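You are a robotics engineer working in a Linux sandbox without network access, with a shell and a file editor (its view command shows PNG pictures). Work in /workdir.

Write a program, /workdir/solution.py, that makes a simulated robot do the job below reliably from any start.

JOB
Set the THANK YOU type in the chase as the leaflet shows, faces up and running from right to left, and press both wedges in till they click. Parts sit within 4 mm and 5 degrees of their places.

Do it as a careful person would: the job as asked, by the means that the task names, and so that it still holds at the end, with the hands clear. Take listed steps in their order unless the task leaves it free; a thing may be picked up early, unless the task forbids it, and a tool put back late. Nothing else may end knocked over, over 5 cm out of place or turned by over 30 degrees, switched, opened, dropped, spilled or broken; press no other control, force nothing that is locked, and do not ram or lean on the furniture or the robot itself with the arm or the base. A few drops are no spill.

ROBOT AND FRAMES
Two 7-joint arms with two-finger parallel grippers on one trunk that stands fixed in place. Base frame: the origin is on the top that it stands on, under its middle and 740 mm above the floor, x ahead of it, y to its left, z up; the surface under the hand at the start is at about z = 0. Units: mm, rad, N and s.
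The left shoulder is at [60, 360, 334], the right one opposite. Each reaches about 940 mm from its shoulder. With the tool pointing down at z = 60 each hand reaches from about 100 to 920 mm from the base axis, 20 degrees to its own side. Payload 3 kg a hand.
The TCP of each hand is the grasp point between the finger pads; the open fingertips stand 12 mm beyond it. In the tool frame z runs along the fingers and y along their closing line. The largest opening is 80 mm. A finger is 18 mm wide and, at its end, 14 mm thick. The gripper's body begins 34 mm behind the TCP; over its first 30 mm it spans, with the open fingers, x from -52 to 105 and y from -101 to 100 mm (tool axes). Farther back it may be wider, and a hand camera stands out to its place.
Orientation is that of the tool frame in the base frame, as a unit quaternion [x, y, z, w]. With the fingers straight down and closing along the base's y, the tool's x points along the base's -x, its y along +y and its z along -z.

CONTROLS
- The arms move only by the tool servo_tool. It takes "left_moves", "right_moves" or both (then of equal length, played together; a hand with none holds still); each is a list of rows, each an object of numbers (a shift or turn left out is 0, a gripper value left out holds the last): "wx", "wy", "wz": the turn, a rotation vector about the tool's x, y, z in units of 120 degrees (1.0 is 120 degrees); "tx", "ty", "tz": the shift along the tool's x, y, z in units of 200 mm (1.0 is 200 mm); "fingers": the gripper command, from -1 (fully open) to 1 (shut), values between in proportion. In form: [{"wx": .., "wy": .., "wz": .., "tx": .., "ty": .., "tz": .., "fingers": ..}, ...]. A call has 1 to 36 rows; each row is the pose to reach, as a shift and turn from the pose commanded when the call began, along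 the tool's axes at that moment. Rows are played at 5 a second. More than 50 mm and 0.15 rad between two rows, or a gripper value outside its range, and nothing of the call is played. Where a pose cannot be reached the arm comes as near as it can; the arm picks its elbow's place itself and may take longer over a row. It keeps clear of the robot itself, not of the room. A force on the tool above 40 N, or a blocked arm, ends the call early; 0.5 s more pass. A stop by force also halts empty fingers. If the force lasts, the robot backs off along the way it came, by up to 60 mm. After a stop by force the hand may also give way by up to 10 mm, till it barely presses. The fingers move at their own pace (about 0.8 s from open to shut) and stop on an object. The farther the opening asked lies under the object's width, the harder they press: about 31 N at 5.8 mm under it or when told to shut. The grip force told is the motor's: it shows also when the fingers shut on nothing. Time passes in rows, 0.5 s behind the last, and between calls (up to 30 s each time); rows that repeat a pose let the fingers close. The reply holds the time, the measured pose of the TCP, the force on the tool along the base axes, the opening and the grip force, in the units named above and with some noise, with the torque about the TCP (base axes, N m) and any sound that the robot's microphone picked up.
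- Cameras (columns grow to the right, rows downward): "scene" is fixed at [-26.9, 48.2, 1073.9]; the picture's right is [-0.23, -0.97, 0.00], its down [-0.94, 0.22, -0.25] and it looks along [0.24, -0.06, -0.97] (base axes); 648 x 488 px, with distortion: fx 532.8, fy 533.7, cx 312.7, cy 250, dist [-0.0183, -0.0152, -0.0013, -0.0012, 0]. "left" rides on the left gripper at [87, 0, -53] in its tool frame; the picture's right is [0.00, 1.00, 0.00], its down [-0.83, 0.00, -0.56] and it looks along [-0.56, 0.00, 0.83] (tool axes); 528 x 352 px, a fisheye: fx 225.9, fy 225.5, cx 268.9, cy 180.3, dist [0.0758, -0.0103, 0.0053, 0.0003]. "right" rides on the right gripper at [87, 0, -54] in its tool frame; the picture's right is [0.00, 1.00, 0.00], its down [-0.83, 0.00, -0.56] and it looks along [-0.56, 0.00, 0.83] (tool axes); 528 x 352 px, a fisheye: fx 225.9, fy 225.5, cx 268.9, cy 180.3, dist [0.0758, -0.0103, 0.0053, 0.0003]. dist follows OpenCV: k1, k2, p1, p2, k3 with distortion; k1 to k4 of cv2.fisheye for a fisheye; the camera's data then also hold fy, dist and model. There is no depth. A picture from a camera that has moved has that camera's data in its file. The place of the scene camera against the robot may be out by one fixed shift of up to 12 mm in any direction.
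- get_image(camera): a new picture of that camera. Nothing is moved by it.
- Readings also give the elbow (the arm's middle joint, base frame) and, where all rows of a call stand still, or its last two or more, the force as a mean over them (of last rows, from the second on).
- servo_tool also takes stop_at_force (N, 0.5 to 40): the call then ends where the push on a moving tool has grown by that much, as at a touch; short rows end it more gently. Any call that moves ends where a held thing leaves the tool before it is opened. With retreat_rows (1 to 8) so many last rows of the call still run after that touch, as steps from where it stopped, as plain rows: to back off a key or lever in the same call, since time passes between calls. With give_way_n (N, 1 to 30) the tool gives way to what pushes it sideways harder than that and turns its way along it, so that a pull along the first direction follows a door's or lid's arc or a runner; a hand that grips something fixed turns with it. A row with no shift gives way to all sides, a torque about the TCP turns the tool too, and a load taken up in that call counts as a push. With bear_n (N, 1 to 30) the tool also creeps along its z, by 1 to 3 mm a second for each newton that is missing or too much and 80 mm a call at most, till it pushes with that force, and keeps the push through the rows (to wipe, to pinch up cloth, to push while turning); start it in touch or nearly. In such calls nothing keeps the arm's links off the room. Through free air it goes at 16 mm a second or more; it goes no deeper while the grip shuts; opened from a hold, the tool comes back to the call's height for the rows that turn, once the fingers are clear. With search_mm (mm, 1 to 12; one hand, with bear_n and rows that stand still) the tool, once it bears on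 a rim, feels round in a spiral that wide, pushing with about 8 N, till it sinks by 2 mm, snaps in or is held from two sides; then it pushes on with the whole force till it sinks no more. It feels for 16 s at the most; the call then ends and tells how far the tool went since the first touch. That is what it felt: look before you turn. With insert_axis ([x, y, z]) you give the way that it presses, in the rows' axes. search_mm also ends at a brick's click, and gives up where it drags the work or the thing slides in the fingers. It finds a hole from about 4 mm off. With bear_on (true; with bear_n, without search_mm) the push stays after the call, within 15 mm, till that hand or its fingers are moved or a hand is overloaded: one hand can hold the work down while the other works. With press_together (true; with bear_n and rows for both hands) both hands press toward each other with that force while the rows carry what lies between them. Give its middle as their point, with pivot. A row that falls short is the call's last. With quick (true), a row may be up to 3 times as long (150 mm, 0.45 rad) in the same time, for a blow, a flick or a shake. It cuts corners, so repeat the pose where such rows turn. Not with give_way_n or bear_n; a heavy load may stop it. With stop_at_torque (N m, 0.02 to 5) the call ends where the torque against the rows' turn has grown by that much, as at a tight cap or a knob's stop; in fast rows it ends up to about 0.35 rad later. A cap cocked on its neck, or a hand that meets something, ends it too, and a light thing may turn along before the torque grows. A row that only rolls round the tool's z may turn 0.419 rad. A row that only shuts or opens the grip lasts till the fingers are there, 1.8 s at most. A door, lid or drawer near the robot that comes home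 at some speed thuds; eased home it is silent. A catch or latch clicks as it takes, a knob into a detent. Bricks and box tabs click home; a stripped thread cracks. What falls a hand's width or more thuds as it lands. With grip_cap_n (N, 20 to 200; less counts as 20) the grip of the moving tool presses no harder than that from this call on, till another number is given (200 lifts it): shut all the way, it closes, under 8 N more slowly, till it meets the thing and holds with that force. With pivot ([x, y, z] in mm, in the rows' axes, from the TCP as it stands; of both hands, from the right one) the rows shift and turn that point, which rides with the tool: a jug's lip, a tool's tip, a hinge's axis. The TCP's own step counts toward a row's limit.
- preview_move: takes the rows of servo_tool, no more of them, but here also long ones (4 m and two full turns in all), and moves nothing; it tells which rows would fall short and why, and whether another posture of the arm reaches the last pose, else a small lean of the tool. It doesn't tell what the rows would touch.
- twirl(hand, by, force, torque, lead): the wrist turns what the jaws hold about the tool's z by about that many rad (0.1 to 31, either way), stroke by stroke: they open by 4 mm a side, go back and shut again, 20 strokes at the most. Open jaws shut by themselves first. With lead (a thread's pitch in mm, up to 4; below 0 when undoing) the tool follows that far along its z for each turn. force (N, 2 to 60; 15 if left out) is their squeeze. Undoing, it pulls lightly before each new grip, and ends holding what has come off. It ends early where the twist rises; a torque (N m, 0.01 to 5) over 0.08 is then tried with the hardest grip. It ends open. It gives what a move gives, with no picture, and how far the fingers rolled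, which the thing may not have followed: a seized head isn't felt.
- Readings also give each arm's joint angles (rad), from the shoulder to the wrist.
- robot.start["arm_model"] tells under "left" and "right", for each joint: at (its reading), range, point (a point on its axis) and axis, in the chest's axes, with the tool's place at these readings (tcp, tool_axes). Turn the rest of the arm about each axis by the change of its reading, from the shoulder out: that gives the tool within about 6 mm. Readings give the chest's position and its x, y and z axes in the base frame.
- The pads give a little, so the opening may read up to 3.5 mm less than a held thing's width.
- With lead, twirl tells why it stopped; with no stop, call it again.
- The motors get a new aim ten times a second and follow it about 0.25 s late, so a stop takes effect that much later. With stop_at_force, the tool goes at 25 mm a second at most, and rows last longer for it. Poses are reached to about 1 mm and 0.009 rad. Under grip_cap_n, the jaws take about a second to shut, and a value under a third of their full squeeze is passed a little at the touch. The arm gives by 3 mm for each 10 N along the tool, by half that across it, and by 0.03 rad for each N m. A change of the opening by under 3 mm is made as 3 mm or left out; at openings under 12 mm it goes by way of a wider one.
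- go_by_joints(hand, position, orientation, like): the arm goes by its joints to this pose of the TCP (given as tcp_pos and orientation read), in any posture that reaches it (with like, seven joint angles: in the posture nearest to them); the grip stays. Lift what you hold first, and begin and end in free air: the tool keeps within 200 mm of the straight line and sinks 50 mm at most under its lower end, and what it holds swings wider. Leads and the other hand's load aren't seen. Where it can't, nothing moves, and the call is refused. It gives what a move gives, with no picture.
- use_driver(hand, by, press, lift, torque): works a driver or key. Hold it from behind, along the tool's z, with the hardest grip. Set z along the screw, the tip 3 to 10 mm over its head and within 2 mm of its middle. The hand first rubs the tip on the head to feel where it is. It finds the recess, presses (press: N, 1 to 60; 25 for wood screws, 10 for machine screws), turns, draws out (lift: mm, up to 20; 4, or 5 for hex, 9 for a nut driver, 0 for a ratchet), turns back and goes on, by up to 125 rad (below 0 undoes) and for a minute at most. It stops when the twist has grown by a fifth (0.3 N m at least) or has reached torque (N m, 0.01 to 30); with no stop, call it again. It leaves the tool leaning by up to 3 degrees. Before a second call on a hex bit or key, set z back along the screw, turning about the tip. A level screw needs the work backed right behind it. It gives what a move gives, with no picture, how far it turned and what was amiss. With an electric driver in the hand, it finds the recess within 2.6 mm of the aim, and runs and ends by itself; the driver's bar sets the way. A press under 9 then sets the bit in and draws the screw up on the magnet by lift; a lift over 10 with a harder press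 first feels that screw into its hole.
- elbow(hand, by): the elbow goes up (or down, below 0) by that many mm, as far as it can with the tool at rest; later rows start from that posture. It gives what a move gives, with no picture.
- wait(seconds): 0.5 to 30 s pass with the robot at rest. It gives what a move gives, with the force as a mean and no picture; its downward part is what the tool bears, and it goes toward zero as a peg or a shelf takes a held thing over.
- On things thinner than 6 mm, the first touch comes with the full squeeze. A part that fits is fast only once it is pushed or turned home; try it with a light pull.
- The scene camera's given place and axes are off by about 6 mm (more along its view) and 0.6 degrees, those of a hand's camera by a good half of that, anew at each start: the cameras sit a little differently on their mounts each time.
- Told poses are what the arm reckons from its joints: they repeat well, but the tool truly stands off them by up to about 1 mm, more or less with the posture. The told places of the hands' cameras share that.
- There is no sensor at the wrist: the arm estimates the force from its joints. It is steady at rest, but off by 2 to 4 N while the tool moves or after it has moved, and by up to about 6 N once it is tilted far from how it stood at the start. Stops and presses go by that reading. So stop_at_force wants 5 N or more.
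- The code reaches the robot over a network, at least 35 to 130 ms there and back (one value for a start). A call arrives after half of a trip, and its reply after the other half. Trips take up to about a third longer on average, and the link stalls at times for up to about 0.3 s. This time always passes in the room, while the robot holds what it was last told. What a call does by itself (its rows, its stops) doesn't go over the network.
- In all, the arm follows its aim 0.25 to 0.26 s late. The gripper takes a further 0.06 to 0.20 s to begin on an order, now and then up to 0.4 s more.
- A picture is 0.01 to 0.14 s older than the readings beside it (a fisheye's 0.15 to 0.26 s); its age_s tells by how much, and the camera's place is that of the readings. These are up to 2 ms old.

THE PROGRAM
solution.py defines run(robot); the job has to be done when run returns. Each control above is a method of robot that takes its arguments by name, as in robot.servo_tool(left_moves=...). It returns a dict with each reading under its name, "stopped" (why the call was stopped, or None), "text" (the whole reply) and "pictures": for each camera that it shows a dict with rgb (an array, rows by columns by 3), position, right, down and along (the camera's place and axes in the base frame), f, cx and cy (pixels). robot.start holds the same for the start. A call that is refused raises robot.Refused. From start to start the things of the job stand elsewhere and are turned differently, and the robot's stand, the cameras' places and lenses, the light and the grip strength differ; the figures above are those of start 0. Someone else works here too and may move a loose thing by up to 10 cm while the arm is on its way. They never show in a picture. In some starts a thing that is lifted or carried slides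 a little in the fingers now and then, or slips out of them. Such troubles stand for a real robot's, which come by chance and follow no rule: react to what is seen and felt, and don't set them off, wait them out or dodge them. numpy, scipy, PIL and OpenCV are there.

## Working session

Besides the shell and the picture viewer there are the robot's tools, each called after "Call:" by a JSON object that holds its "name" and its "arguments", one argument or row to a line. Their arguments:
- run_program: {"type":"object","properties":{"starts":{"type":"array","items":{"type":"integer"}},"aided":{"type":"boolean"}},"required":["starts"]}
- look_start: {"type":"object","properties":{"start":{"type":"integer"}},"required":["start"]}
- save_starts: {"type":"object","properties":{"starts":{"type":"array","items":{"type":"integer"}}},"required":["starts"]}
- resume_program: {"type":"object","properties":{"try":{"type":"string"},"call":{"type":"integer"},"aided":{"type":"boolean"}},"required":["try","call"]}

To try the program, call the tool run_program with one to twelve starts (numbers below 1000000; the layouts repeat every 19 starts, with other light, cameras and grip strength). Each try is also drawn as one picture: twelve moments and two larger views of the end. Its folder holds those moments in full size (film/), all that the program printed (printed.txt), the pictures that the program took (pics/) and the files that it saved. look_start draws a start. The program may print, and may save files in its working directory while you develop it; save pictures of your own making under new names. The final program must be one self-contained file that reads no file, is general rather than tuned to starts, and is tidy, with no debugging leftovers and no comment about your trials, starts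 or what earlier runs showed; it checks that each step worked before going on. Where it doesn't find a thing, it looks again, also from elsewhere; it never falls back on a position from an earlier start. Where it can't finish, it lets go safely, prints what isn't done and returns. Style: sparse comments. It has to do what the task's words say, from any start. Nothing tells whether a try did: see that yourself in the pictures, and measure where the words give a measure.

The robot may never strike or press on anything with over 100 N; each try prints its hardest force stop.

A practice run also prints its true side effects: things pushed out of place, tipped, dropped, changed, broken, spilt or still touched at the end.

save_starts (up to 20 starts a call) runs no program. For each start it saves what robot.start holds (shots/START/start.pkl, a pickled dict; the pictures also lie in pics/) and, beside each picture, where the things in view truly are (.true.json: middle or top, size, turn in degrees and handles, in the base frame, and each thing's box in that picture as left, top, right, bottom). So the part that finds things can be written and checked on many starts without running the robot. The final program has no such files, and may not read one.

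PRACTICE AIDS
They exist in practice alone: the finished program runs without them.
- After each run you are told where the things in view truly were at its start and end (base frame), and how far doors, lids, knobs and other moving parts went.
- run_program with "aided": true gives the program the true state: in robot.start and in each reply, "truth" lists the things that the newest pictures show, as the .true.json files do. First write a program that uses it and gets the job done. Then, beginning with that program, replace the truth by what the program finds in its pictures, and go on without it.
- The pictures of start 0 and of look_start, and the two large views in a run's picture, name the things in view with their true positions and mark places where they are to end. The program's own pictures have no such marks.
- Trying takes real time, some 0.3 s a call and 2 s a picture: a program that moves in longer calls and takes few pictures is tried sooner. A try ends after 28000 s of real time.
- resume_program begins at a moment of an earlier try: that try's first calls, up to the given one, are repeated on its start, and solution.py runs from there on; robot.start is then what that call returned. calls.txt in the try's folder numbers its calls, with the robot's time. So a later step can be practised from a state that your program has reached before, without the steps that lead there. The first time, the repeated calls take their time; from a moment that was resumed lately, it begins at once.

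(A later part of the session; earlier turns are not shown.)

```bash
cd /workdir; cat dev/p0_head.py dev/p1_arm.py
```

```text
"""Sets the THANK YOU type in the chase and locks it with the two wedges."""
import time
from copy import copy
from itertools import combinations, product

import cv2
import numpy as np
from scipy import fft, ndimage
from scipy.spatial import ConvexHull
from scipy.spatial.transform import Rotation

X, Y, Z = np.eye(3)


class Setback(Exception):
    """A step did not work; it may be tried again."""


# ---------------------------------------------------------------- geometry

def turn(axis, degrees):
    return Rotation.from_rotvec(np.radians(degrees) * np.asarray(axis, float)).as_matrix()


def unit(v):
    return v / np.maximum(np.linalg.norm(v, axis=-1, keepdims=True), 1e-9)


def angle_between(a, b):
    return np.degrees(np.arccos(np.clip(unit(a) @ unit(b), -1, 1)))


class Pose:
    def __init__(self, p=(0, 0, 0), R=np.eye(3)):
        self.p, self.R = np.array(p, float), np.array(R, float)

    def __matmul__(self, other):
        return Pose(self(other.p), self.R @ other.R)

    def __call__(self, points):
        return np.asarray(points, float) @ self.R.T + self.p

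    def __add__(self, shift):
        return Pose(self.p + shift, self.R)

    def inv(self):
        return Pose(-self.p @ self.R, self.R.T)

    def nudged(self, d):
        """Shifted by d[:3] (mm) and turned about its own origin by d[3:] (degrees), in outer axes."""
        return Pose(self.p + d[:3], turn(d[3:], 1) @ self.R)

    def offset_from(self, other):
        return np.r_[self.p - other.p, Rotation.from_matrix(self.R @ other.R.T).as_rotvec(degrees=True)]


def pointing_down(p, yaw=0, lean=0):
    """A tool pose; a positive lean raises the hand's camera."""
    return Pose(p, turn(Z, yaw) @ np.diag([-1.0, 1, -1]) @ turn(Y, lean))


def box(low, high, frame=Pose()):
    low, high = np.array(low, float), np.array(high, float)
    return frame @ Pose((low + high) / 2), np.abs(high - low) / 2


def box_gap(points, boxes):
    """The distance of each point from the nearest of the boxes, negative inside."""
    gap = np.full(points.shape[:-1], 1e3)
    for pose, half in boxes:
        d = np.abs((points - pose.p) @ pose.R) - half
        gap = np.minimum(gap, np.linalg.norm(np.maximum(d, 0), axis=-1) + np.minimum(d.max(-1), 0))
    return gap


def box_skin(a_box, spacing):
    pose, half = a_box
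    ticks = [np.linspace(-h, h, int(np.ceil(2 * h / spacing)) + 1) for h in half]
    grid = np.stack(np.meshgrid(*ticks), -1).reshape(-1, 3)
    return pose(grid[(np.abs(grid) > half - 1e-6).any(1)])



# ---------------------------------------------------------------- arms

TIP = 12.0
HAND = [box((-21, -102, -110), (21, 102, -34)), box((-52, -16, -82), (-21, 16, -43)),
        box((-13, -16, -27), (13, 16, 1), Pose((87, 0, -53), turn(Y, -34))), box((21, -6, -98), (80, 6, -68)),
        box((-44, -44, -200), (44, 44, -107))]
HAND_SKIN = np.vstack([box_skin(b, 14) for b in HAND])
HAND_HULL = np.vstack([box_skin(b, 36) for b in HAND] + [[x, y, TIP] for x in (-9, 9) for y in (-40, 0, 40)])
POST = [box((-70, -58, 0), (73, 58, 143)), box((-50, -36, 0), (23, 36, 1200))]
REALM = (680, 720, 560)
PARKED = np.array([0, -0.5, -0.6, 2.45, -0.3, 1.15, -0.4])


def finger_boxes(opening):
    h = opening / 2
    return [box((-x, s * (h + y0), z0), (x, s * (h + y1), z1)) for s in (-1, 1)
            for x, y0, y1, z0, z1 in ((9, 0, 14, -6, TIP), (10, 3, 21, -16, -6), (11, 6, 27, -34, -16))]


def finger_skin(opening):
    return np.vstack([box_skin(b, 5) for b in finger_boxes(opening)])


class Arm:
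    def __init__(self, robot, side):
        self.robot, self.side = robot, side
        start = robot.start
        model = start['arm_model'][side]
        chest = Pose(start['chest position'], np.array(start['chest axes']).T)
        self.rest, self.range = np.array(model['at']), np.array(model['range'])
        self.points, self.axes = chest(model['point']), unit(np.array(model['axis']) @ chest.R.T)
        tool_axes = Rotation.from_matrix(np.array(model['tool_axes']).T).as_matrix()
        self.rest_tool = chest @ Pose(model['tcp'], tool_axes)
        self.cross = np.array([np.cross(np.eye(3), a) for a in self.axes])
        self.shoulder = self.points[0]
        self.outward = np.sign(self.shoulder[1])
        self.mount = Pose()
        self.hull = HAND_HULL
        self.obstacles = list
        self.other = None
        self.clicks, self.unreached = 0, []
        self.rng = np.random.default_rng(0)
        self.read(start)
        self.aim = self.pose

    def read(self, reply):
        self.reply = reply
        self.pose = Pose(reply[self.side + '_tcp_pos'],
                         Rotation.from_quat(reply[self.side + '_orientation']).as_matrix())
        self.q = np.array(reply[self.side + '_joint angles'])
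        self.opening = reply[self.side + '_gripper_width']
        self.clicks += any(sound in str(reply.get('heard')) for sound in ('snap', 'click'))
        self.force = np.array(reply[self.side + '_wrist_force'])  # DEBUG
        if 'above' in str(reply.get('stopped')) or np.abs(self.force).max() > 36: print('      FORCE', reply.get('stopped'), self.force)  # DEBUG
        if 'heard' in reply.get('text', ''): print('      heard', reply.get('heard'))  # DEBUG

    def forward(self, q):
        """For each row of joint angles: the tool's place and axes, and each joint's point and axis."""
        q = np.atleast_2d(q) - self.rest
        sin, cos = np.sin(q)[..., None, None], np.cos(q)[..., None, None]
        R, t = np.tile(np.eye(3), (len(q), 1, 1)), np.zeros((len(q), 3))
        points, axes = [], []
        for j, K in enumerate(self.cross):
            points.append(R @ self.points[j] + t)
            axes.append(R @ self.axes[j])
            R = R @ (np.eye(3) + sin[:, j] * K + (1 - cos[:, j]) * (K @ K))
            t = points[-1] - R @ self.points[j]
        return R @ self.rest_tool.p + t, R @ self.rest_tool.R, np.stack(points, 1), np.stack(axes, 1)

    def tool(self, q):
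        p, R, _, _ = self.forward(q)
        return Pose(p[0], R[0])

    def inverse(self, pose, q, rounds=25):
        for _ in range(rounds):
            p, R, points, axes = self.forward(q)
            error = np.hstack([(pose.p - p) / 300, Rotation.from_matrix(pose.R @ R.transpose(0, 2, 1)).as_rotvec()])
            J = np.concatenate([np.cross(axes, p[:, None] - points) / 300, axes], 2)
            step = (J @ np.linalg.solve(J.transpose(0, 2, 1) @ J + 5e-4 * np.eye(6), error[..., None]))[..., 0]
            step /= np.maximum(1, np.abs(step).max(1) / 0.5)[:, None]
            q = np.clip(q + step, self.range[:, 0] + 0.04, self.range[:, 1] - 0.04)
        return q, np.linalg.norm(error, axis=1) < 2e-3

    def links(self, q):
        """Balls that cover the arm from the shoulder to the wrist: their middles and radii."""
        p, R, P, A = self.forward(q)
        forearm = A[:, 4] * np.sign(np.sum(A[:, 4] * (P[:, 4] - P[:, 3]), 1))[:, None]
        balls = [(P[:, 1] + s * A[:, 1], 58) for s in (-70, 70)]
        balls += [(P[:, 1] + s * (P[:, 2] - P[:, 1]), 58) for s in (0.3, 0.55, 0.8)]
        balls += [(P[:, 3] + s * A[:, 3], 60) for s in (-55, 55)]
        balls += [(P[:, 4] - s * forearm, 58) for s in (300, 230, 160, 90)]
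        balls += [(P[:, 4] + s * A[:, 5], 52) for s in (-70, 0, 70)]
        balls += [(p - 215 * R[:, :, 2], 55)]
        return np.stack([b[0] for b in balls], 1), np.array([b[1] for b in balls])

    def column_gap(self, points, foot, shaft):
        height = points[..., 2]
        radius = np.interp(height, [125, 165], [foot, shaft]) - np.maximum(height - self.shoulder[2], 0)
        return np.linalg.norm(points[..., :2] - self.shoulder[:2], axis=-1) - radius

    def room(self, q, other_q):
        """The least gap of arm and hand to the surroundings, to the other arm and to the arm's own upper part."""
        p, R, _, _ = self.forward(q)
        balls, radii = self.links(q)
        hand = self.hull @ R.transpose(0, 2, 1) + p[:, None]
        points, sizes = np.concatenate([balls[:, 2:], hand], 1), np.r_[radii[2:], np.zeros(len(self.hull))]
        far, far_radii = self.other.links(other_q)
        far, far_radii = np.vstack([far[0], self.other.tool(other_q)(-50 * Z)]), np.r_[far_radii, 115]
        fore = slice(9, None)
        return np.min([
            (balls[..., 2] - radii).min(1) - 45,
            (box_gap(points, self.obstacles()) - sizes).min(1),
            (self.other.column_gap(points, 110, 66) - sizes).min(1),
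            (np.linalg.norm(points[:, :, None] - far, axis=-1) - sizes[:, None] - far_radii).min((1, 2)) - 20,
            (np.linalg.norm(points[:, fore, None] - balls[:, None, :5], axis=-1) - sizes[fore, None]).min((1, 2)) - 58,
            (self.column_gap(points[:, fore], 86, 62) - sizes[fore]).min(1),
            np.minimum(self.column_gap(p, 86, 62), self.other.column_gap(p, 86, 62)) - 46], 0)

    def postures(self, poses):
        """Joint angles for the first pose from which the others follow smoothly, best first, and their costs."""
        low, high = self.range.T
        bearing = np.arctan2(*(poses[0].p - self.shoulder)[1::-1]) * self.axes[0, 2]
        usual = np.array([[bearing - q3, 0.2, q3, 2.4, q5, 0.4, q7] for q3, q5, q7 in
                          product((-1.3, -0.6, 0, 0.6, 1.3), (-1, 0, 1), (-2.8, -0.8, 1.2))])
        seeds = np.vstack([self.q, usual, self.q + self.rng.normal(0, 0.4, (10, 7))])
        q, ok = self.inverse(poses[0], np.clip(seeds, low, high))
        track = [q[ok & (np.abs(q[:, 4]) < 1.7)]]
        for pose in poses[1:]:
            if not len(track[0]):
                break
            q, ok = self.inverse(pose, track[-1], 8)
            ok &= np.abs(q - track[-1]).max(1) < 0.9
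            track = [t[ok] for t in track + [q]]
        q = track[0]
        if not len(q):
            return q, np.zeros(0)
        margin = np.min([np.minimum(t - low, high - t).min(1) for t in track], 0)
        room = np.min([self.room(t, PARKED) for t in (track[0], track[-1])], 0)
        cost = (25 * np.maximum(0.3 - margin, 0) ** 2 + 0.1 * np.maximum(24 - room, 0) + 0.4 * np.abs(q[:, 2])
                + 0.6 * np.abs(q[:, 4]) + 3 * np.maximum(np.abs(q[:, [2, 4]]) - 1, 0).sum(1) + np.maximum(0.3 - q[:, 5], 0))
        order = [i for i in np.argsort(cost + 0.15 * np.abs(q - self.q).sum(1)) if room[i] > 2]
        return q[order], cost[order]

    def effort(self, *poses):
        doubt = sum(np.abs(poses[0].offset_from(pose)).max() < 60 for pose in self.unreached)
        return min(self.postures(poses)[1], default=np.inf) + 3 * doubt

    def way_is_free(self, route):
        path = np.vstack([np.linspace(a, b, int(np.abs(b - a).max() / 0.08) + 3)
                          for a, b in zip([self.q, *route], route)])
        p, R, _, _ = self.forward(path)
        low = (self.hull @ R.transpose(0, 2, 1) + p[:, None])[..., 2].min(1)
        if low.min() < min(100, low[0] - 4, low[-1] - 4) or R[:, 2, 2].max() > 0 or (np.abs(p) > REALM).any():
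            return False
        if self.hull is not HAND_HULL and (p[:, 2] > max(p[0, 2], p[-1, 2]) + 150).any():
            return False
        room = self.room(path, self.other.q)
        return room.min() > min(20, room[0] - 3, room[-1] - 3)

    def raised(self, q, height):
        up, ok = self.inverse(self.tool(q) + height * Z, q[None], 12)
        return up[0] if ok[0] else q

    def routes(self, goal):
        yield [goal]
        for height in (50, 130):
            yield [self.raised((self.q + goal) / 2, height), goal]
            yield [self.raised(self.q, height), self.raised(goal, height), goal]
        for _ in range(40):
            via = (self.q + goal) / 2 + self.rng.normal(0, [0.3, 0.3, 0.3, 0.4, 0.5, 0.4, 0.3])
            via = np.clip(via, self.range[:, 0] + 0.15, self.range[:, 1] - 0.15)
            yield [via, goal]
            yield [self.raised(self.q, 70), via, self.raised(goal, 70), goal]

    def swing(self, q, pose):
        self.read(self.robot.go_by_joints(hand=self.side, position=pose.p.tolist(), like=q.tolist(),
                                          orientation=Rotation.from_matrix(pose.R).as_quat().tolist()))
        self.aim = self.pose if self.reply['stopped'] else pose
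        if np.abs(self.q - q).max() > 0.25: print('other posture', self.q.round(2), q.round(2))  # DEBUG
        if self.reply['stopped']:
            raise Setback(self.reply['stopped'])

    def travel(self, pose, goals):
        refusals = 0
        for goal in goals:
            for route in filter(self.way_is_free, self.routes(goal)):
                try:
                    for q in route:
                        self.swing(q, pose if q is route[-1] else self.tool(q))
                    return
                except self.robot.Refused as refusal:
                    print('refused', self.side, self.q.round(2), q.round(2), self.pose.p, self.tool(q).p.round(), str(refusal)[-40:])  # DEBUG
                    refusals += 1
                    if refusals % 2 == 0:
                        break
            if refusals and np.abs(goal - self.q).max() < 0.5 and self.way_is_free([goal]) and self.move(pose, step=15):
                return
            if refusals >= 4:
                break
        self.unreached.append(pose)
        raise Setback('no free way for the %s arm' % self.side)

    def park(self):
        if np.abs(self.q - PARKED).max() > 0.3:
            self.travel(self.tool(PARKED), [PARKED] * 2)

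    def go(self, pose, then=()):
        """Travels through free air to a pose, in a posture that also suits the poses that follow."""
        self.other.park()
        self.travel(pose, self.postures([pose, *then])[0][:5])

    def rows(self, poses, step=40, hold=0):
        rows, last = [], self.aim
        for pose, length in zip(poses, np.broadcast_to(step, len(poses))):
            d = pose.offset_from(last)
            count = int(max(np.linalg.norm(d[:3]) / length, np.linalg.norm(d[3:]) / 7) + 1)
            for i in range(1, count + 1):
                rel = self.aim.inv() @ last.nudged(d * i / count)
                values = np.r_[rel.p / 200, Rotation.from_matrix(rel.R).as_rotvec(degrees=True) / 120]
                rows.append(dict(zip(('tx', 'ty', 'tz', 'wx', 'wy', 'wz'), values.tolist())))
            last = pose
        return rows + rows[-1:] * hold

    def move(self, *poses, step=40, hold=0, opening=None, **options):
        """Straight moves through the poses; returns whether they ran to their end."""
        rows = self.rows(poses, step, hold)
        if opening is not None:
            rows = [dict(row, fingers=float(np.clip(1 - opening / 40, -1, 1))) for row in rows]
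        self.read(self.robot.servo_tool(**{self.side + '_moves': rows}, **options))
        stopped = self.reply['stopped'] or any('out of reach' in key for key in self.reply)
        self.aim = self.pose if stopped else poses[-1]
        return not stopped

    def grip(self, opening):
        self.move(self.aim, opening=opening)
```

```bash
cd /workdir; cat dev/p2_shapes.py; sed -n 1,230p dev/p3_vision.py
```

```text
# ---------------------------------------------------------------- shapes

WOOD, PALE, RED, ROSE, LEAF, INK, BRASS, DARK, LIGHT, MAT = range(10)
BOARD, FLOOR, RIM, INNER, OUTER = 8.0, 7.0, 19.0, (67.0, 78.5), (81.0, 92.5)
GUIDES, GUIDE_WIDTH, GUIDE_LENGTH = (-61.6, -22.2, 22.2, 61.6), 8, 12


class Shape:
    """A model in the axes that it has in the chase: outline points for fitting, coloured spots for scoring."""

    def __init__(self, name, size, symmetries=(), plain=False):
        self.name, self.size, self.plain = name, np.array(size, float), plain
        self.symmetries = [np.eye(3)] + [turn(axis, 180) for axis in symmetries]
        self.boxes = [box(-self.size / 2, self.size / 2)]
        self.edges, self.spots = np.zeros((0, 13)), np.zeros((0, 8))
        self.body = self

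    def outline(self, corners, normal, beyond, colour, spacing):
        """The sides of a face, anticlockwise about its normal; each counts where the face beyond it is unseen."""
        for a, b, other in zip(corners, np.roll(corners, -1, 0), np.broadcast_to(beyond, corners.shape)):
            count = round(np.linalg.norm(b - a) / spacing)
            rows = [np.r_[a + (b - a) * (i + 0.5) / count, unit(b - a), normal, other, colour] for i in range(count)]
            self.edges = np.vstack([self.edges, *rows])

    def paint(self, corners, normal, colour, spacing):
        """Spreads spots over a convex face."""
        u = unit(corners[1] - corners[0])
        axes = np.array([u, np.cross(normal, u)])
        flat = (corners - corners[0]) @ axes.T
        low, span = flat.min(0), np.ptp(flat, axis=0)
        counts = np.maximum(np.round(span / spacing), 1)
        grid = low + (np.array(list(product(*map(np.arange, counts)))) + 0.5) * span / counts
        grid = grid[[cv2.pointPolygonTest(np.float32(flat), tuple(g), False) > 0 for g in grid]]
        tail = np.tile(np.r_[normal, np.prod(span / counts), colour], (len(grid), 1))
        self.spots = np.vstack([self.spots, np.hstack([corners[0] + grid @ axes, tail])])

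    def prism(self, profile, y0, y1, colour, spacing):
        """A convex body whose (x, z) profile runs anticlockwise as seen from -y."""
        near, far = (np.array([(x, y, z) for x, z in profile], float) for y in (y0, y1))
        normals = np.cross(Y, unit(np.roll(near, -1, 0) - near))
        faces = [(near, -Y, normals), (far[::-1], Y, np.roll(normals[::-1], -1, 0))]
        for i, normal in enumerate(normals):
            j = (i + 1) % len(near)
            faces.append((np.array([near[i], far[i], far[j], near[j]]), normal, [normals[i - 1], Y, normals[j], -Y]))
        for corners, normal, beyond in faces:
            self.outline(corners, normal, beyond, colour, spacing)
            self.paint(corners, normal, colour, spacing)
        return self


def rectangle(x0, x1, z0, z1):
    return [(x0, z0), (x1, z0), (x1, z1), (x0, z1)]


def level(points, z):
    return np.array([(x, y, z) for x, y in points], float)


def ring(text, mirrored=False):
    points = np.array([pair.split(',') for pair in text.split()], np.float32)
    return np.vstack([points, points[::-1] * np.float32([1, -1])]) if mirrored else points


def type_block(name, width, colour, rings, symmetries=()):
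    """Its glyph is given by rings of x,y points: anticlockwise round the face, clockwise round a hole."""
    shape = Shape(name, (40, width, 23), symmetries)
    shape.prism(rectangle(-19.75, 19.75, -11.3, 9.3), 0.25 - width / 2, width / 2 - 0.25, WOOD, 3)
    shape.spots = shape.spots[shape.spots[:, 5] < 0.5]
    shape.body = copy(shape)
    shape.paint(level(rectangle(-20, 20, -width / 2, width / 2), 9.5), Z, WOOD, 1.5)
    for points in rings:
        shape.outline(level(points, 11.5), Z, -Z, colour, 1.6)
    for spot in shape.spots:
        if spot[5] > 0.5 and sum(cv2.pointPolygonTest(points, tuple(spot[:2]), False) > 0 for points in rings) % 2:
            spot[[2, 7]] = 11.5, colour
    return shape


def chase_shape():
    """Its origin lies on the table under its middle."""
    (a, b), (A, B) = INNER, OUTER
    shape = Shape('chase', (2 * A, 2 * B, RIM)).prism(rectangle(-A, A, 0, RIM - 0.5), -B, B, DARK, 5)
    shape.edges = shape.edges[shape.edges[:, 2] > RIM - 1]
    shape.spots = shape.spots[shape.spots[:, 5] > 0.5]
    shape.spots[(np.abs(shape.spots[:, :2]) < INNER).all(1), 6:] = 8, LIGHT
    shape.outline(level(rectangle(-a, a, -b, b)[::-1], RIM - 0.5), Z, [-Y, -X, Y, X], DARK, 5)
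    shape.boxes = [box((-A, -B, 0), (A, B, FLOOR))]
    for s in (-1, 1):
        shape.boxes += [box((s * a, -B, 0), (s * A, B, RIM)), box((-A, s * b, 0), (A, s * B, RIM))]
    for y in GUIDES:
        low, high = (-a, y - GUIDE_WIDTH / 2, FLOOR), (GUIDE_LENGTH - a, y + GUIDE_WIDTH / 2, RIM)
        shape.boxes.append(box(low, high))
        shape.prism(rectangle(low[0], high[0], FLOOR, RIM), low[1], high[1], BRASS, 4)
    return shape


BAR = Shape('bar', (18, 155, 15), (X, Y, Z), True).prism(rectangle(-8.8, 8.8, -7.3, 7.3), -77.3, 77.3, PALE, 4)
WEDGE = Shape('wedge', (16, 30, 34), (Z,), True).prism(
    [(-6, -17), (6, -17), (8, -8), (8, 15.5), (6.5, 17), (-6.5, 17), (-8, 15.5), (-8, -8)], -15, 15, RED, 2)
CHASE = chase_shape()
PETAL = level(ring('12,-4.7 15,-3.1 16.3,-1 16.3,1 15,3.1 12,4.7 8.4,4.9'), 0)
FAR_ROW = [
    type_block('K', 32, INK, [ring(
        '17.5,14.5 10.3,14.5 10.3,12.6 3.8,6.7 -10.3,12.9 -10.3,14.5 -17.5,14.5 -17.5,4.7 -4,-1.2 -5,-2.4 -10.3,-2.4 '
        '-10.3,-0.8 -17.5,-0.8 -17.5,-14.5 -10.3,-14.5 -10.3,-12.6 10.3,-12.6 10.3,-14.5 17.5,-14.5'),
        ring('10.3,2.2 10.3,-2.4 5,-2.4')]),
    type_block('N', 30, INK, [ring(
        '17.5,13.6 10.3,13.6 10.3,12.1 -17.5,12.1 -17.5,3.6 2,-5.2 -10.3,-5.2 -10.3,-3.7 -17.5,-3.7 -17.5,-13.6 '
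        '-10.3,-13.6 -10.3,-12.1 10.3,-12.1 10.3,-13.6 17.5,-13.6 17.5,-2.5 0,5.2 10.3,5.2 10.3,3.7 17.5,3.7')]),
    type_block('A', 31, INK, [ring('17.5,6.7 -10.3,12.4 -10.3,14.1 -17.5,14.1', True),
                              ring('-6.8,1.3 -6.8,-3 -10.3,-3.6 -10.3,1.9'), ring('7,-0.8 -1.5,-2.2 -1.5,0.6')]),
    type_block('H', 34, INK, [ring('17.5,15.5 10.3,15.5 10.3,13.3 -10.3,13.3 -10.3,15.5 -17.5,15.5', True),
                              ring('10.3,-2.7 3.1,-2.7', True), ring('-3.1,-2.7 -10.3,-2.7', True)], [Z]),
    type_block('T', 28, INK, [ring('17.5,12.5 6.7,12.5 6.7,4.8 -10.3,4.8 -10.3,7.1 -17.5,7.1', True)])]
NEAR_ROW = [
    type_block('flower', 35, LEAF, [np.float32(np.vstack([PETAL @ turn(Z, -60 * i) for i in range(6)])[:, :2]),
                                    ring('3,-1.2 1.2,-3 -1.2,-3 -3,-1.2', True)], [Z]),
    type_block('U', 27, INK, [ring('17.5,12 10.5,12 10.5,10.3 -7.5,10.3 -12,9.3 -15.4,6.8 -17.3,3', True),
                              ring('10,-1.8 -9.4,-1.8', True)]),
    type_block('O', 26, INK, [ring('17.4,3 15.6,6.6 11.8,9.4 5,11.2 -5,11.2 -11.8,9.4 -15.6,6.6 -17.4,3', True),
                              ring('9.2,-2.2 -9.2,-2.2', True)], [Z]),
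    type_block('Y', 29, INK, [ring('17.5,13 10.3,13 10.3,11.6 -5.5,4.9 -10.3,4.9 -10.3,6.7 -17.5,6.7', True),
                              ring('11,3.5 11,-0.6 3.8,1.4')]),
    type_block('heart', 38, ROSE, [ring('9.7,0 13.5,2 15.7,5 16.2,8.3 14.9,12.3 11.5,15.4 7,16.5 2.5,15.5 -2,12 '
                                        '-9.5,4.5 -16,0', True)])]
BLOCKS = FAR_ROW + NEAR_ROW


# ---------------------------------------------------------------- vision

CELL = 4.0
WORTH = np.where(np.arange(10) == INK, 0.45, 1)
UPRIGHT, SIDEWAYS, ENDWISE = np.eye(3), turn(X, 90), turn(Y, 90)


def ramp(x, zero, one):
    return np.clip((x - zero) / (one - zero), 0, 1)


def colour_maps(rgb):
    """How well each pixel fits each colour, after balancing on the table's white."""
    log = np.log(cv2.GaussianBlur(rgb, (0, 0), 0.6) + 6)
    u, v = log[..., 0] - log[..., 1], log[..., 1] - log[..., 2]
    grey = (np.abs(u) < 0.22) & (np.abs(v) < 0.22) & (rgb.max(-1) < 250) & (rgb.min(-1) > 25)
    white = grey & (log[..., 1] >= np.percentile(log[..., 1][grey], 55))
    u, v = u - np.median(u[white]), v - np.median(v[white])
    hue, tint = np.degrees(np.arctan2(v, u)), np.hypot(u, v)
    light = np.exp(log.max(-1) - np.median(log.max(-1)[white]))

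    def band(low, high):
        return ramp(hue, low - 4, low + 4) * ramp(hue, high + 4, high - 4)

    return np.stack([
        band(38, 85) * ramp(tint, 0.13, 0.25), band(48, 90) * ramp(tint, 0.07, 0.13) * ramp(tint, 0.5, 0.38),
        band(10, 44) * ramp(tint, 0.2, 0.35), band(-20, 14) * ramp(tint, 0.25, 0.45),
        band(100, 145) * ramp(tint, 0.15, 0.3), np.maximum(ramp(tint, 0.36, 0.2), ramp(light, 0.18, 0.12)),
        band(66, 92) * ramp(tint, 0.4, 0.65), ramp(light, 0.65, 0.35) * ramp(tint, 0.35, 0.15),
        ramp(light, 0.45, 0.65) * ramp(tint, 0.2, 0.1), band(143, 176) * ramp(tint, 0.2, 0.35)], -1), light


def sample(image, uv):
    flat = np.float32(uv).reshape(-1, uv.shape[-2], 2)
    return cv2.remap(image, flat, None, cv2.INTER_LINEAR).reshape(uv.shape[:-1] + image.shape[2:])


def hidden(points, eye, boxes):
    """Whether a box stands between the eye and each point."""
    blocked = np.zeros(points.shape[:-1], bool)
    for pose, half in boxes:
        start, run = (eye - pose.p) @ pose.R, (points - eye) @ pose.R + 1e-9
        a, b = (0.7 - half - start) / run, (half - 0.7 - start) / run
        enter, leave = np.minimum(a, b).max(-1), np.maximum(a, b).min(-1)
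        blocked |= (enter < leave) & (enter < 0.995) & (leave > 0)
    return blocked


class View:
    """A picture of a hand's camera; mount is how the camera truly sits against its told place."""

    def __init__(self, picture, tool, opening, mount):
        self.picture, self.tool = picture, tool
        axes = np.array([picture['right'], picture['down'], picture['along']]).T
        self.told = Pose(picture['position'], Rotation.from_matrix(axes).as_matrix())
        self.eye = self.told @ mount
        self.rgb = np.float32(picture['rgb'])
        maps, self.light = colour_maps(self.rgb)
        self.maps = [np.ascontiguousarray(maps[..., i], np.float32) for i in range(maps.shape[-1])]
        v, u = np.indices(self.light.shape)
        self.clear = np.float32((np.hypot(u - picture['cx'], v - picture['cy']) < 250)
                                & (v < 328 - (u - picture['cx']) ** 2 / 1300))
        for finger in finger_boxes(opening):
            outline = cv2.convexHull(np.int32(self.project(tool(box_skin(finger, 50))).round()))
            cv2.fillConvexPoly(self.clear, outline, 0)
        self.clear = cv2.erode(self.clear, np.ones((5, 5)), borderValue=0)

    def project(self, points):
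        q, c = (points - self.eye.p) @ self.eye.R, self.picture
        r = np.hypot(q[..., 0], q[..., 1]) + 1e-9
        t = np.minimum(np.arctan2(r, q[..., 2]), 1.5)
        scale = t * np.polyval([*c['dist'][3::-1], 1], t * t) / r
        return q[..., :2] * scale[..., None] * [c['f'], c['fy']] + [c['cx'], c['cy']]

    def sees(self, points, cover=()):
        return (sample(self.clear, self.project(points)) > 0.9) & ~hidden(points, self.eye.p, cover)

    def spots(self, shape, pose, cover=()):
        """The shape's spots that face the camera: their places, colours, areas as seen and how glare may hide them."""
        points = pose(shape.spots[:, :3])
        normals = shape.spots[:, 3:6] @ pose.R.T
        facing = np.sum(unit(self.eye.p - points) * normals, 1)
        glare = (normals[:, 2] > 0.7) * ramp(facing, 0.7, 0.55)
        seen = (facing > 0.05) & self.sees(points, cover)
        return points[seen], shape.spots[seen, 7].astype(int), (shape.spots[:, 6] * facing)[seen], glare[seen]

    def edges(self, shape, pose, reach, cover=()):
        """Finds the outline within reach (px): points, pixels per mm of their shift, offsets and strengths."""
        points = pose(shape.edges[:, :3])
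        along, normal, beyond = (shape.edges[:, i:i + 3] @ pose.R.T for i in (3, 6, 9))
        sight = unit(self.eye.p - points)
        facing, other = np.sum(sight * normal, 1), np.sum(sight * beyond, 1)
        crease = (other > 0.15) & (normal[:, 2] > beyond[:, 2] + 0.3) & (np.sum(normal * beyond, 1) < 0.5) & shape.plain
        use = (facing > 0) & (other <= 0) | crease & (facing > 0.15)
        if use.any():
            use[use] = self.sees(points[use], cover)
        if not use.any():
            return np.zeros((0, 3)), np.zeros((0, 3)), np.zeros(0), np.zeros(0)
        points, along, crease, colours = points[use], along[use], crease[use], shape.edges[use, 12].astype(int)
        uv = self.project(points)
        slope = (self.project(points[:, None] + 0.1 * np.eye(3)) - uv[:, None]) / 0.1
        outward = unit(np.einsum('nij,ni->nj', slope, along))[:, ::-1] * [-1, 1]
        steps = np.arange(-reach - 2, reach + 2.01, 0.5)
        line = uv[:, None] + steps[:, None] * outward[:, None]
        rgb, fits = sample(self.rgb, line), np.zeros(line.shape[:2])
        for colour in set(colours):
            fits[colours == colour] = sample(self.maps[colour], line[colours == colour])
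        inner, outer = fits[:, :-6], fits[:, 6:]
        gate = np.where(crease[:, None], np.minimum(inner, outer), np.maximum(inner - outer, 0))
        gate *= sample(self.clear, line)[:, 3:-3]
        change = np.linalg.norm(rgb[:, 4:-2] - rgb[:, 2:-4], axis=-1)
        peak = (change[:, 1:-1] >= change[:, :-2]) & (change[:, 1:-1] > change[:, 2:])
        merit = peak * (np.sqrt(change) * gate)[:, 1:-1] / (1 + (steps[4:-4] / reach) ** 2)
        rows, best = np.arange(len(points)), merit.argmax(1) + 1
        a, b, c = (change[rows, best + k] for k in (-1, 0, 1))
        offset = steps[best + 3] + np.clip(0.25 * (a - c) / np.minimum(a - 2 * b + c, -1e-6), -0.3, 0.3)
        strength = (merit.max(1) > 0) * ramp(gate[rows, best], 0.05, 0.4) * ramp(b, 3, 10)
        return points, np.einsum('nij,nj->ni', slope, outward), offset, strength


def motion_columns(points, slopes, centre):
    return np.hstack([slopes, np.radians(np.cross(points - centre, slopes))])


def solve(columns, offsets, strengths, scale, stiffness, pull=0):
    """A least-squares step that pays little heed to stray offsets."""
    weights = strengths
    for _ in range(4):
        step = np.linalg.solve((columns.T * weights) @ columns + np.diag(stiffness),
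                               (columns.T * weights) @ offsets + stiffness * pull)
        weights = strengths / (1 + ((offsets - columns @ step) / scale) ** 2) ** 1.5
    return step


LOOSE, FLAT = np.array([30, 30, 10, 15, 15, 30]), np.array([30, 30, 0.01, 0.01, 0.01, 30])


def fit(shape, pose, views, cover=(), reaches=(7, 5, 3, 2, 1.5), doubt=LOOSE, axes=UPRIGHT):
    """Moves the pose till the outline lies on the pictures' edges; doubt is how far off it may be (mm, degrees)."""
    first, basis = pose, np.kron(np.eye(2), axes)
    for reach in reaches:
        edges = [view.edges(shape, pose, reach, cover) for view in views]
        points, slopes, offsets, strengths = map(np.concatenate, zip(*edges))
        step = solve(motion_columns(points, slopes, pose.p) @ basis, offsets, strengths, reach / 3,
                     (reach / 2 / np.array(doubt)) ** 2, first.offset_from(pose) @ basis)
        pose = pose.nudged(basis @ step)
    return pose


def judge(shape, pose, views, cover=()):
    """The area (mm2) that the pose explains, its share of the area in sight, the share of the outline found, and
    how well a letter's wood and ink go with the pixels' warmth. Each view may be off by a millimetre of its own."""
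    gain = area = found = length = like = letter = 0
    for view in views:
        _, slopes, offsets, strengths = view.edges(shape, pose, 2.5, cover)
        shift = solve(slopes, offsets, strengths, 1, np.full(3, 1 + strengths.sum() / 25))
        found, length = found + strengths @ ramp(np.abs(offsets - slopes @ shift), 1.3, 0.3), length + len(offsets)
        points, colours, areas, glare = view.spots(shape, pose + shift, cover)
        if not len(points):
            continue
        uv = view.project(points)
        fits = np.choose(colours, [sample(m, uv) for m in view.maps])
        areas = areas * np.maximum(fits * (colours != INK), 1 - 0.8 * glare)
        gain, area = gain + areas @ ((1 + WORTH[colours]) * fits - 1), area + areas @ WORTH[colours]
        face = (points - pose.p - shift) @ pose.R[:, 2] > 9
        if 50 < (colours[face] == INK).sum() < face.sum() - 20:
            warmth = sample(view.rgb, uv[face]) @ [1, 0, -1]
            like, letter = like + face.sum() * np.corrcoef(warmth, colours[face] == WOOD)[0, 1], letter + face.sum()
    return gain / len(views), gain / max(area, 1), found / max(length, 1), like / letter if letter else 0.7


def sweep(poses_by_shape, views, centre, radius, pitch, floors, cover=()):
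    """Tries each shape and turn at all places near the centre and on all floors; the best places, best first."""
    trials = [(shape, R) for shape, turns in poses_by_shape for R in turns]
    extent = max(np.linalg.norm(shape.size) for shape, _ in trials)
    n = fft.next_fast_len(int((2 * radius + 1.25 * extent) / pitch))
    ticks = (np.arange(n) - n // 2) * pitch
    grid = np.stack([*np.meshgrid(ticks + centre[0], ticks + centre[1], indexing='ij'), np.zeros((n, n))], -1)
    spectra = np.zeros((len(floors), len(trials), n, n // 2 + 1), np.complex64)
    for view in views:
        sight = unit(view.eye.p - centre)
        planes = [grid + (floor + 15) * Z for floor in floors]
        pixels, seen = [view.project(p) for p in planes], [view.sees(p, cover) for p in planes]
        scene, row = {}, 0
        for shape, turns in poses_by_shape:
            turns = np.array(turns)
            points = shape.spots[:, :3] @ turns.transpose(0, 2, 1)
            points[..., 2] += np.array([rest_height(shape, R) for R in turns])[:, None] - 15
            cells = np.round((points[..., :2] - points[..., 2:] * sight[:2] / sight[2]) / pitch).astype(int) % n
            cells = (np.arange(len(turns))[:, None] * n + cells[..., 0]) * n + cells[..., 1]
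            areas = shape.spots[:, 6] * np.maximum((sight @ turns) @ shape.spots[:, 3:6].T, 0)
            for colour in set(shape.spots[:, 7].astype(int)):
                if colour not in scene:
                    scene[colour] = fft.rfft2(np.float32([((1 + WORTH[colour]) * sample(view.maps[colour], uv) - 1) * s
                                                          for uv, s in zip(pixels, seen)]))
                own = shape.spots[:, 7] == colour
                stamps = np.bincount(cells[:, own].ravel(), areas[:, own].ravel(), len(turns) * n * n)
                spectra[:, row:row + len(turns)] += scene[colour][:, None] * fft.rfft2(np.float32(stamps).reshape(-1, n, n)).conj()
            row += len(turns)
    near = np.hypot(*np.meshgrid(ticks, ticks)) <= radius
    scores = fft.irfft2(spectra, (n, n))[:, :, near].transpose(1, 0, 2).reshape(len(trials), -1) / len(views)
    results = []
    for (shape, R), score in zip(trials, scores):
        floor, place = divmod(score.argmax(), near.sum())
        results.append((score.max(), shape, Pose(grid[near][place] + (floors[floor] + rest_height(shape, R)) * Z, R)))
    return sorted(results, key=lambda r: -r[0])


def underside(R):
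    """The part's axis that points most nearly down."""
    k = np.abs(R[2]).argmax()
    return -np.sign(R[2, k]) * np.eye(3)[k]


def rest_height(shape, R):
    return 0 if shape is CHASE else np.abs(R[2]) @ shape.size / 2


def calibrate(views, chase):
    """Fits the camera's mount and the chase's place together, from pictures taken at several turns of the hand."""
    mount = np.zeros(6)
    doubt = np.r_[FLAT, 5, 5, 9, 0.7, 0.7, 0.7]
    for reach in (14, 10, 7, 5, 3, 2, 2, 1.5, 1.5):
        rows = []
        for view in views:
            points, slopes, offsets, strengths = view.edges(CHASE, chase, reach, placed(CHASE, chase))
            own = motion_columns((points - view.eye.p) @ view.told.R, slopes @ view.told.R, 0)
            rows.append((np.hstack([motion_columns(points, slopes, chase.p), -own]), offsets, strengths))
```

```bash
cd /workdir; sed -n 231,440p dev/p3_vision.py
```

```text
        step = solve(*map(np.concatenate, zip(*rows)), reach / 3, (reach / 2 / doubt) ** 2, np.r_[np.zeros(6), -mount])
        chase, mount = chase.nudged(step[:6]), mount + step[6:]
        for view in views:
            view.eye = view.told @ Pose().nudged(mount)
    return Pose().nudged(mount), chase


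def placed(shape, pose):
    return [(pose @ frame, half) for frame, half in shape.boxes]


def alike(shape, R, other, tolerance=0.45):
    return np.abs(R @ np.array(shape.symmetries) - other).max((1, 2)).min() < tolerance


def spun(shape, stances, step):
    """The stances turned about the vertical, without those that look alike."""
    turns = []
    for R in (turn(Z, yaw) @ stance for stance in stances for yaw in range(0, 360, step)):
        if not turns or np.abs(np.array(turns)[:, None] - R @ np.array(shape.symmetries)).max((2, 3)).min() > 0.01:
            turns.append(R)
    return shape, turns


USUAL = [spun(block, [UPRIGHT], 10) for block in BLOCKS] + [
    spun(BAR, [UPRIGHT, ENDWISE], 4), spun(WEDGE, [UPRIGHT, SIDEWAYS, ENDWISE, turn(X, 180)], 12)]
TOPPLED = [spun(block, [SIDEWAYS, SIDEWAYS.T, ENDWISE, ENDWISE.T, turn(X, 180)], 12) for block in BLOCKS]


def tumbled(shape):
    """All the ways in which the shape may have come to lean on something."""
    if shape is BAR:
        return [spun(BAR, [turn(X, pitch) @ turn(Y, roll) for roll in (0, 45, 90, 135)], 4) for pitch in (0, 7, 14)]
    stances = [UPRIGHT, SIDEWAYS, SIDEWAYS.T, ENDWISE, ENDWISE.T, turn(X, 180)]
    return [spun(shape, [turn(axis, tilt) @ R for R in stances], 15) for axis in (X, Y) for tilt in (-23, 23, 45)]


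def find_chase(views):
    found = sweep([spun(CHASE, [UPRIGHT], 6)], views, np.array([340, -70, 0]), 300, 5, [0])
    pose = fit(CHASE, found[0][2], views, doubt=FLAT)
    return pose if judge(CHASE, pose, views)[0] > 3500 else None


def find_leaflet(views):
    """Its body as a box, by matching the tones of its lower row of pictures."""
    pattern = np.ones((28, 102), np.float32)
    for tone, left, right, top, bottom in ((0.7, 3, 24, 6, 23), (0.7, 28, 49, 6, 23), (0.35, 54, 75, 3, 19),
                                           (0.35, 77, 100, 3, 23)):
        pattern[top:bottom, left:right] = tone
    z, y = np.meshgrid(np.arange(118, 6, -4), np.arange(500, -600, -4), indexing='ij')
    best = 0.5, None
    for x, yaw in product(range(400, 640, 4), range(-12, 13, 3)):
        frame = Pose((x, 0, 0), turn(Z, yaw) @ turn(Y, 27))
        points = frame(np.stack([0 * y, y, z], -1))
        tones, weights = 0, 1e-3
        for view in views:
            uv = view.project(points)
            clear = sample(view.clear, uv)
            tones, weights = tones + clear * (np.minimum(sample(view.light, uv), 1) - 0.8), weights + clear
        match = cv2.matchTemplate(np.float32(tones / weights), pattern, cv2.TM_CCOEFF_NORMED)[0]
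        if match.max() > best[0]:
            best = match.max(), box((0, -212, 0), (60, 212, 297), frame @ Pose(Y * (298 - 4 * match.argmax())))
    return best[1]


class Part:
    """A shape at a pose, with how well the pictures bear it out."""

    def __init__(self, shape, pose, views=(), cover=()):
        self.shape, self.pose, self.rivals, self.checked = shape, pose, [], False
        if views:
            self.gain, self.share, self.sharp, self.like = judge(shape, pose, views, cover)
            self.faced = max(unit(view.eye.p - pose.p) @ pose.R[:, 2] for view in views)
            evenness = 1 if shape.plain else 3 * (self.faced < 0.2)
            self.merit = (self.gain * np.clip(self.share / (0.8 if shape.plain else 0.9), 0, 1) ** evenness
                          * (0.3 + self.sharp) * max(self.like / 0.7, 0.1) ** 2)
            self.merit *= 1.06 if np.abs(pose.R[2]).max() > 0.9999 else 1
            self.sure = (self.share > (0.45 if shape.plain else 0.3) and self.sharp > (0.28 if self.share > 0.6 else 0.38)
                         and self.gain > 0.2 * np.prod(np.sort(shape.size)[1:]))

    def resembles(self, other):
        return self.shape is other.shape and alike(self.shape, self.pose.R, other.pose.R)

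    def overlaps(self, other):
        return min(box_gap(self.pose.p, other.boxes()), box_gap(other.pose.p, self.boxes())) < 3

    def is_level(self):
        return np.abs(self.pose.R[2]).max() > 0.999

    def echo(self, views, boxes):
        """How much of it is seen only in front of the boxes."""
        echoed = area = 0
        for view in views:
            points, _, areas, _ = view.spots(self.shape, self.pose, boxes)
            echoed, area = echoed + areas @ hidden(2 * points - view.eye.p, view.eye.p, boxes), area + areas.sum()
        return echoed / max(area, 1)

    def is_plain_to_see(self):
        """Whether no other reading of the pictures comes close; of a toppled block only its face's side counts."""
        rivals, face = self.rivals, self.pose.R[:, 2]
        if self.shape in BLOCKS:
            if face[2] > -0.7 and self.faced < (0.7 if face[2] > 0.7 else 0.45):
                return False
            rivals = [part for part in rivals if face[2] > 0.7 or part.pose.R[:, 2] @ face < 0.7]
        return not rivals or rivals[0].merit < 0.94 * self.merit

    def boxes(self, margin=0):
        return [(pose, half + margin) for pose, half in placed(self.shape, self.pose)]


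def best_fit(shape, poses, views, cover, doubt):
    return max((Part(shape, fit(shape, pose, views, cover, (5, 3, 2, 1.5), doubt), views, cover) for pose in poses),
               key=lambda part: part.merit)


def slid(shape, pose):
    """Starts for a fit; only its short ends tell where a bar lies along its length."""
    return [pose + shift * pose.R[:, 1] for shift in ((0, -6, 6) if shape is BAR else (0,))]


def nearest_views(views, point, cover, count=4):
    around = point + 14 * np.array([X, -X, Y, -Y, Z, 0 * Z])
    ranked = sorted(((v.sees(around, cover).mean() ** 2 / np.linalg.norm(v.eye.p - point), i)
                     for i, v in enumerate(views)), reverse=True)
    return [views[i] for merit, i in ranked[:count] if merit > 0.6 * ranked[0][0]]


def leanings(shape, R):
    """Turns near R, as the shape would take them with one side on a board's edge."""
    ahead = R[:, np.argmax(shape.size * (np.abs(R[2]) < 0.5))]
    turns = []
    for way in (turn(Z, bearing) @ ahead for bearing in range(0, 360, 45)):
        slope = min(17, np.degrees(10 / (np.abs(way @ R) @ shape.size)))
        turns += [turn(np.cross(way, Z), slope) @ turn(Z, yaw) @ R for yaw in ((0,) if shape is BAR else (-4, 4))]
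    return shape, turns


def shortlist(kinds, views, point, floors, cover):
    """The best poses that take in the point and differ in shape or turn; a wedge gets some in each stance."""
    found = []
    for long, radius, pitch in ((False, 22, 1.5), (True, 80, 3)):
        group = [kind for kind in kinds if (kind[0] is BAR) == long]
        batches = np.cumsum([len(turns) for _, turns in group]) * len(floors) * (1 + 2 * long) // 1500
        for batch in set(batches):
            found += sweep([kind for kind, b in zip(group, batches) if b == batch], views, point, radius, pitch, floors, cover)
    best = []
    for score, shape, pose in sorted(found, key=lambda f: -f[0]):
        if score < (0.4 * best[0][0] if best else 40) or len(best) >= (12 if best and best[0][1] is WEDGE else 8):
            break
        same = [p.R for _, s, p in best if s is shape and (underside(p.R) @ underside(pose.R)) ** 2 > 0.5]
        if len(same) < 4 and not any(alike(shape, pose.R, R) for R in same) and box_gap(point, placed(shape, pose)) < 9:
            best.append((score, shape, pose))
    return [(shape, pose) for _, shape, pose in best]


def identify(views, point, kinds, cover, floors=(0, BOARD), hints=()):
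    """The candidates for a thing at the point, best first."""
    def fitted(trials, doubt):
        return [Part(shape, fit(shape, pose, views, cover, (4, 3, 2, 1.5), doubt), views, cover) for shape, pose in trials]

    flat = shortlist(kinds, views, point, floors, cover)
    leaning = shortlist([leanings(shape, pose.R) for shape, pose in flat], views, point, floors, cover)
    hinted = [(part.shape, part.pose) for part in hints if box_gap(point, part.boxes()) < 9]
    parts = sorted(fitted(flat, FLAT) + fitted(leaning[:6] + hinted, LOOSE), key=lambda part: -part.merit)
    if parts and parts[0].shape is WEDGE:
        parts += fitted([(WEDGE, parts[0].pose @ Pose(R=R)) for R in (turn(X, 180), SIDEWAYS, SIDEWAYS.T)], (30, 30, 2, 2, 2, 30))
    parts += fitted([(part.shape, pose) for part in parts[:2] for pose in slid(part.shape, part.pose)], LOOSE)
    return sorted((part for part in parts if part.sure and box_gap(part.pose.p, cover) > 0), key=lambda part: -part.merit)


def plan_view(views, centre, radius, height, colours, cover):
    """A grid over the table, and how far the pictures show one of the colours at each of its points."""
    ticks = np.arange(-radius, radius + 1, CELL)
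    x, y = np.meshgrid(ticks, ticks, indexing='ij')
    grid = np.stack([x + centre[0], y + centre[1], np.full(x.shape, height)], -1)
    colour, weights = 0, 1e-3
    for view in views:
        weight = view.sees(grid, cover) * (300 / np.linalg.norm(grid - view.eye.p, axis=-1)) ** 6
        colour = colour + weight * sample(np.max(view.maps[colours], 0), view.project(grid))
        weights = weights + weight
    return grid, colour / weights * (np.hypot(x, y) <= radius)


def find_parts(views, centre, radius, chase, cover, hints, dropped, is_credible):
    """The parts that lie round the centre; those that were dropped may lean in any way."""
    grid, colour = plan_view(views, centre, radius, max(18, centre[2]), slice(INK), cover)
    colour *= box_gap(grid, [box((-300, -560, -99), (320, 560, 99), chase)]) < 0
    parts = []
    for _ in range(40):
        heat = ndimage.gaussian_filter(colour, 2.2)
        if heat.max() < 0.15:
            break
        point = grid.reshape(-1, 3)[heat.argmax()]
        floors = (0, BOARD, RIM, FLOOR + 23) if dropped and box_gap(point, placed(CHASE, chase)) < 35 else (0, BOARD)
        known = cover + [b for part in parts for b in part.boxes(2.5)]
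        near, found = nearest_views(views, point, known), []
        for kinds in [USUAL, TOPPLED, *map(tumbled, dropped)] if near else []:
            found += [part for part in identify(near, point, kinds, known, floors, hints) if is_credible(part, near, parts)]
            found.sort(key=lambda part: -part.merit)
            if heat.max() < 0.4 or found and found[0].share > 0.6 and found[0].sharp > 0.45:
                break
        print(point, heat.max().round(2), len(near), ['%s %d %d %.2f %.2f %.2f' % (p.shape.name, p.merit, p.gain, p.share, p.sharp, p.like) for p in found[:4]]) if VERBOSE else 0  # DEBUG
        if found:
            parts.append(found[0])
            found[0].rivals = [part for part in found if not part.resembles(found[0])]
            colour *= box_gap(grid, found[0].boxes()) > 7
        colour *= np.linalg.norm(grid - point, axis=-1) > 14
    return parts
VERBOSE = 0  # DEBUG
```

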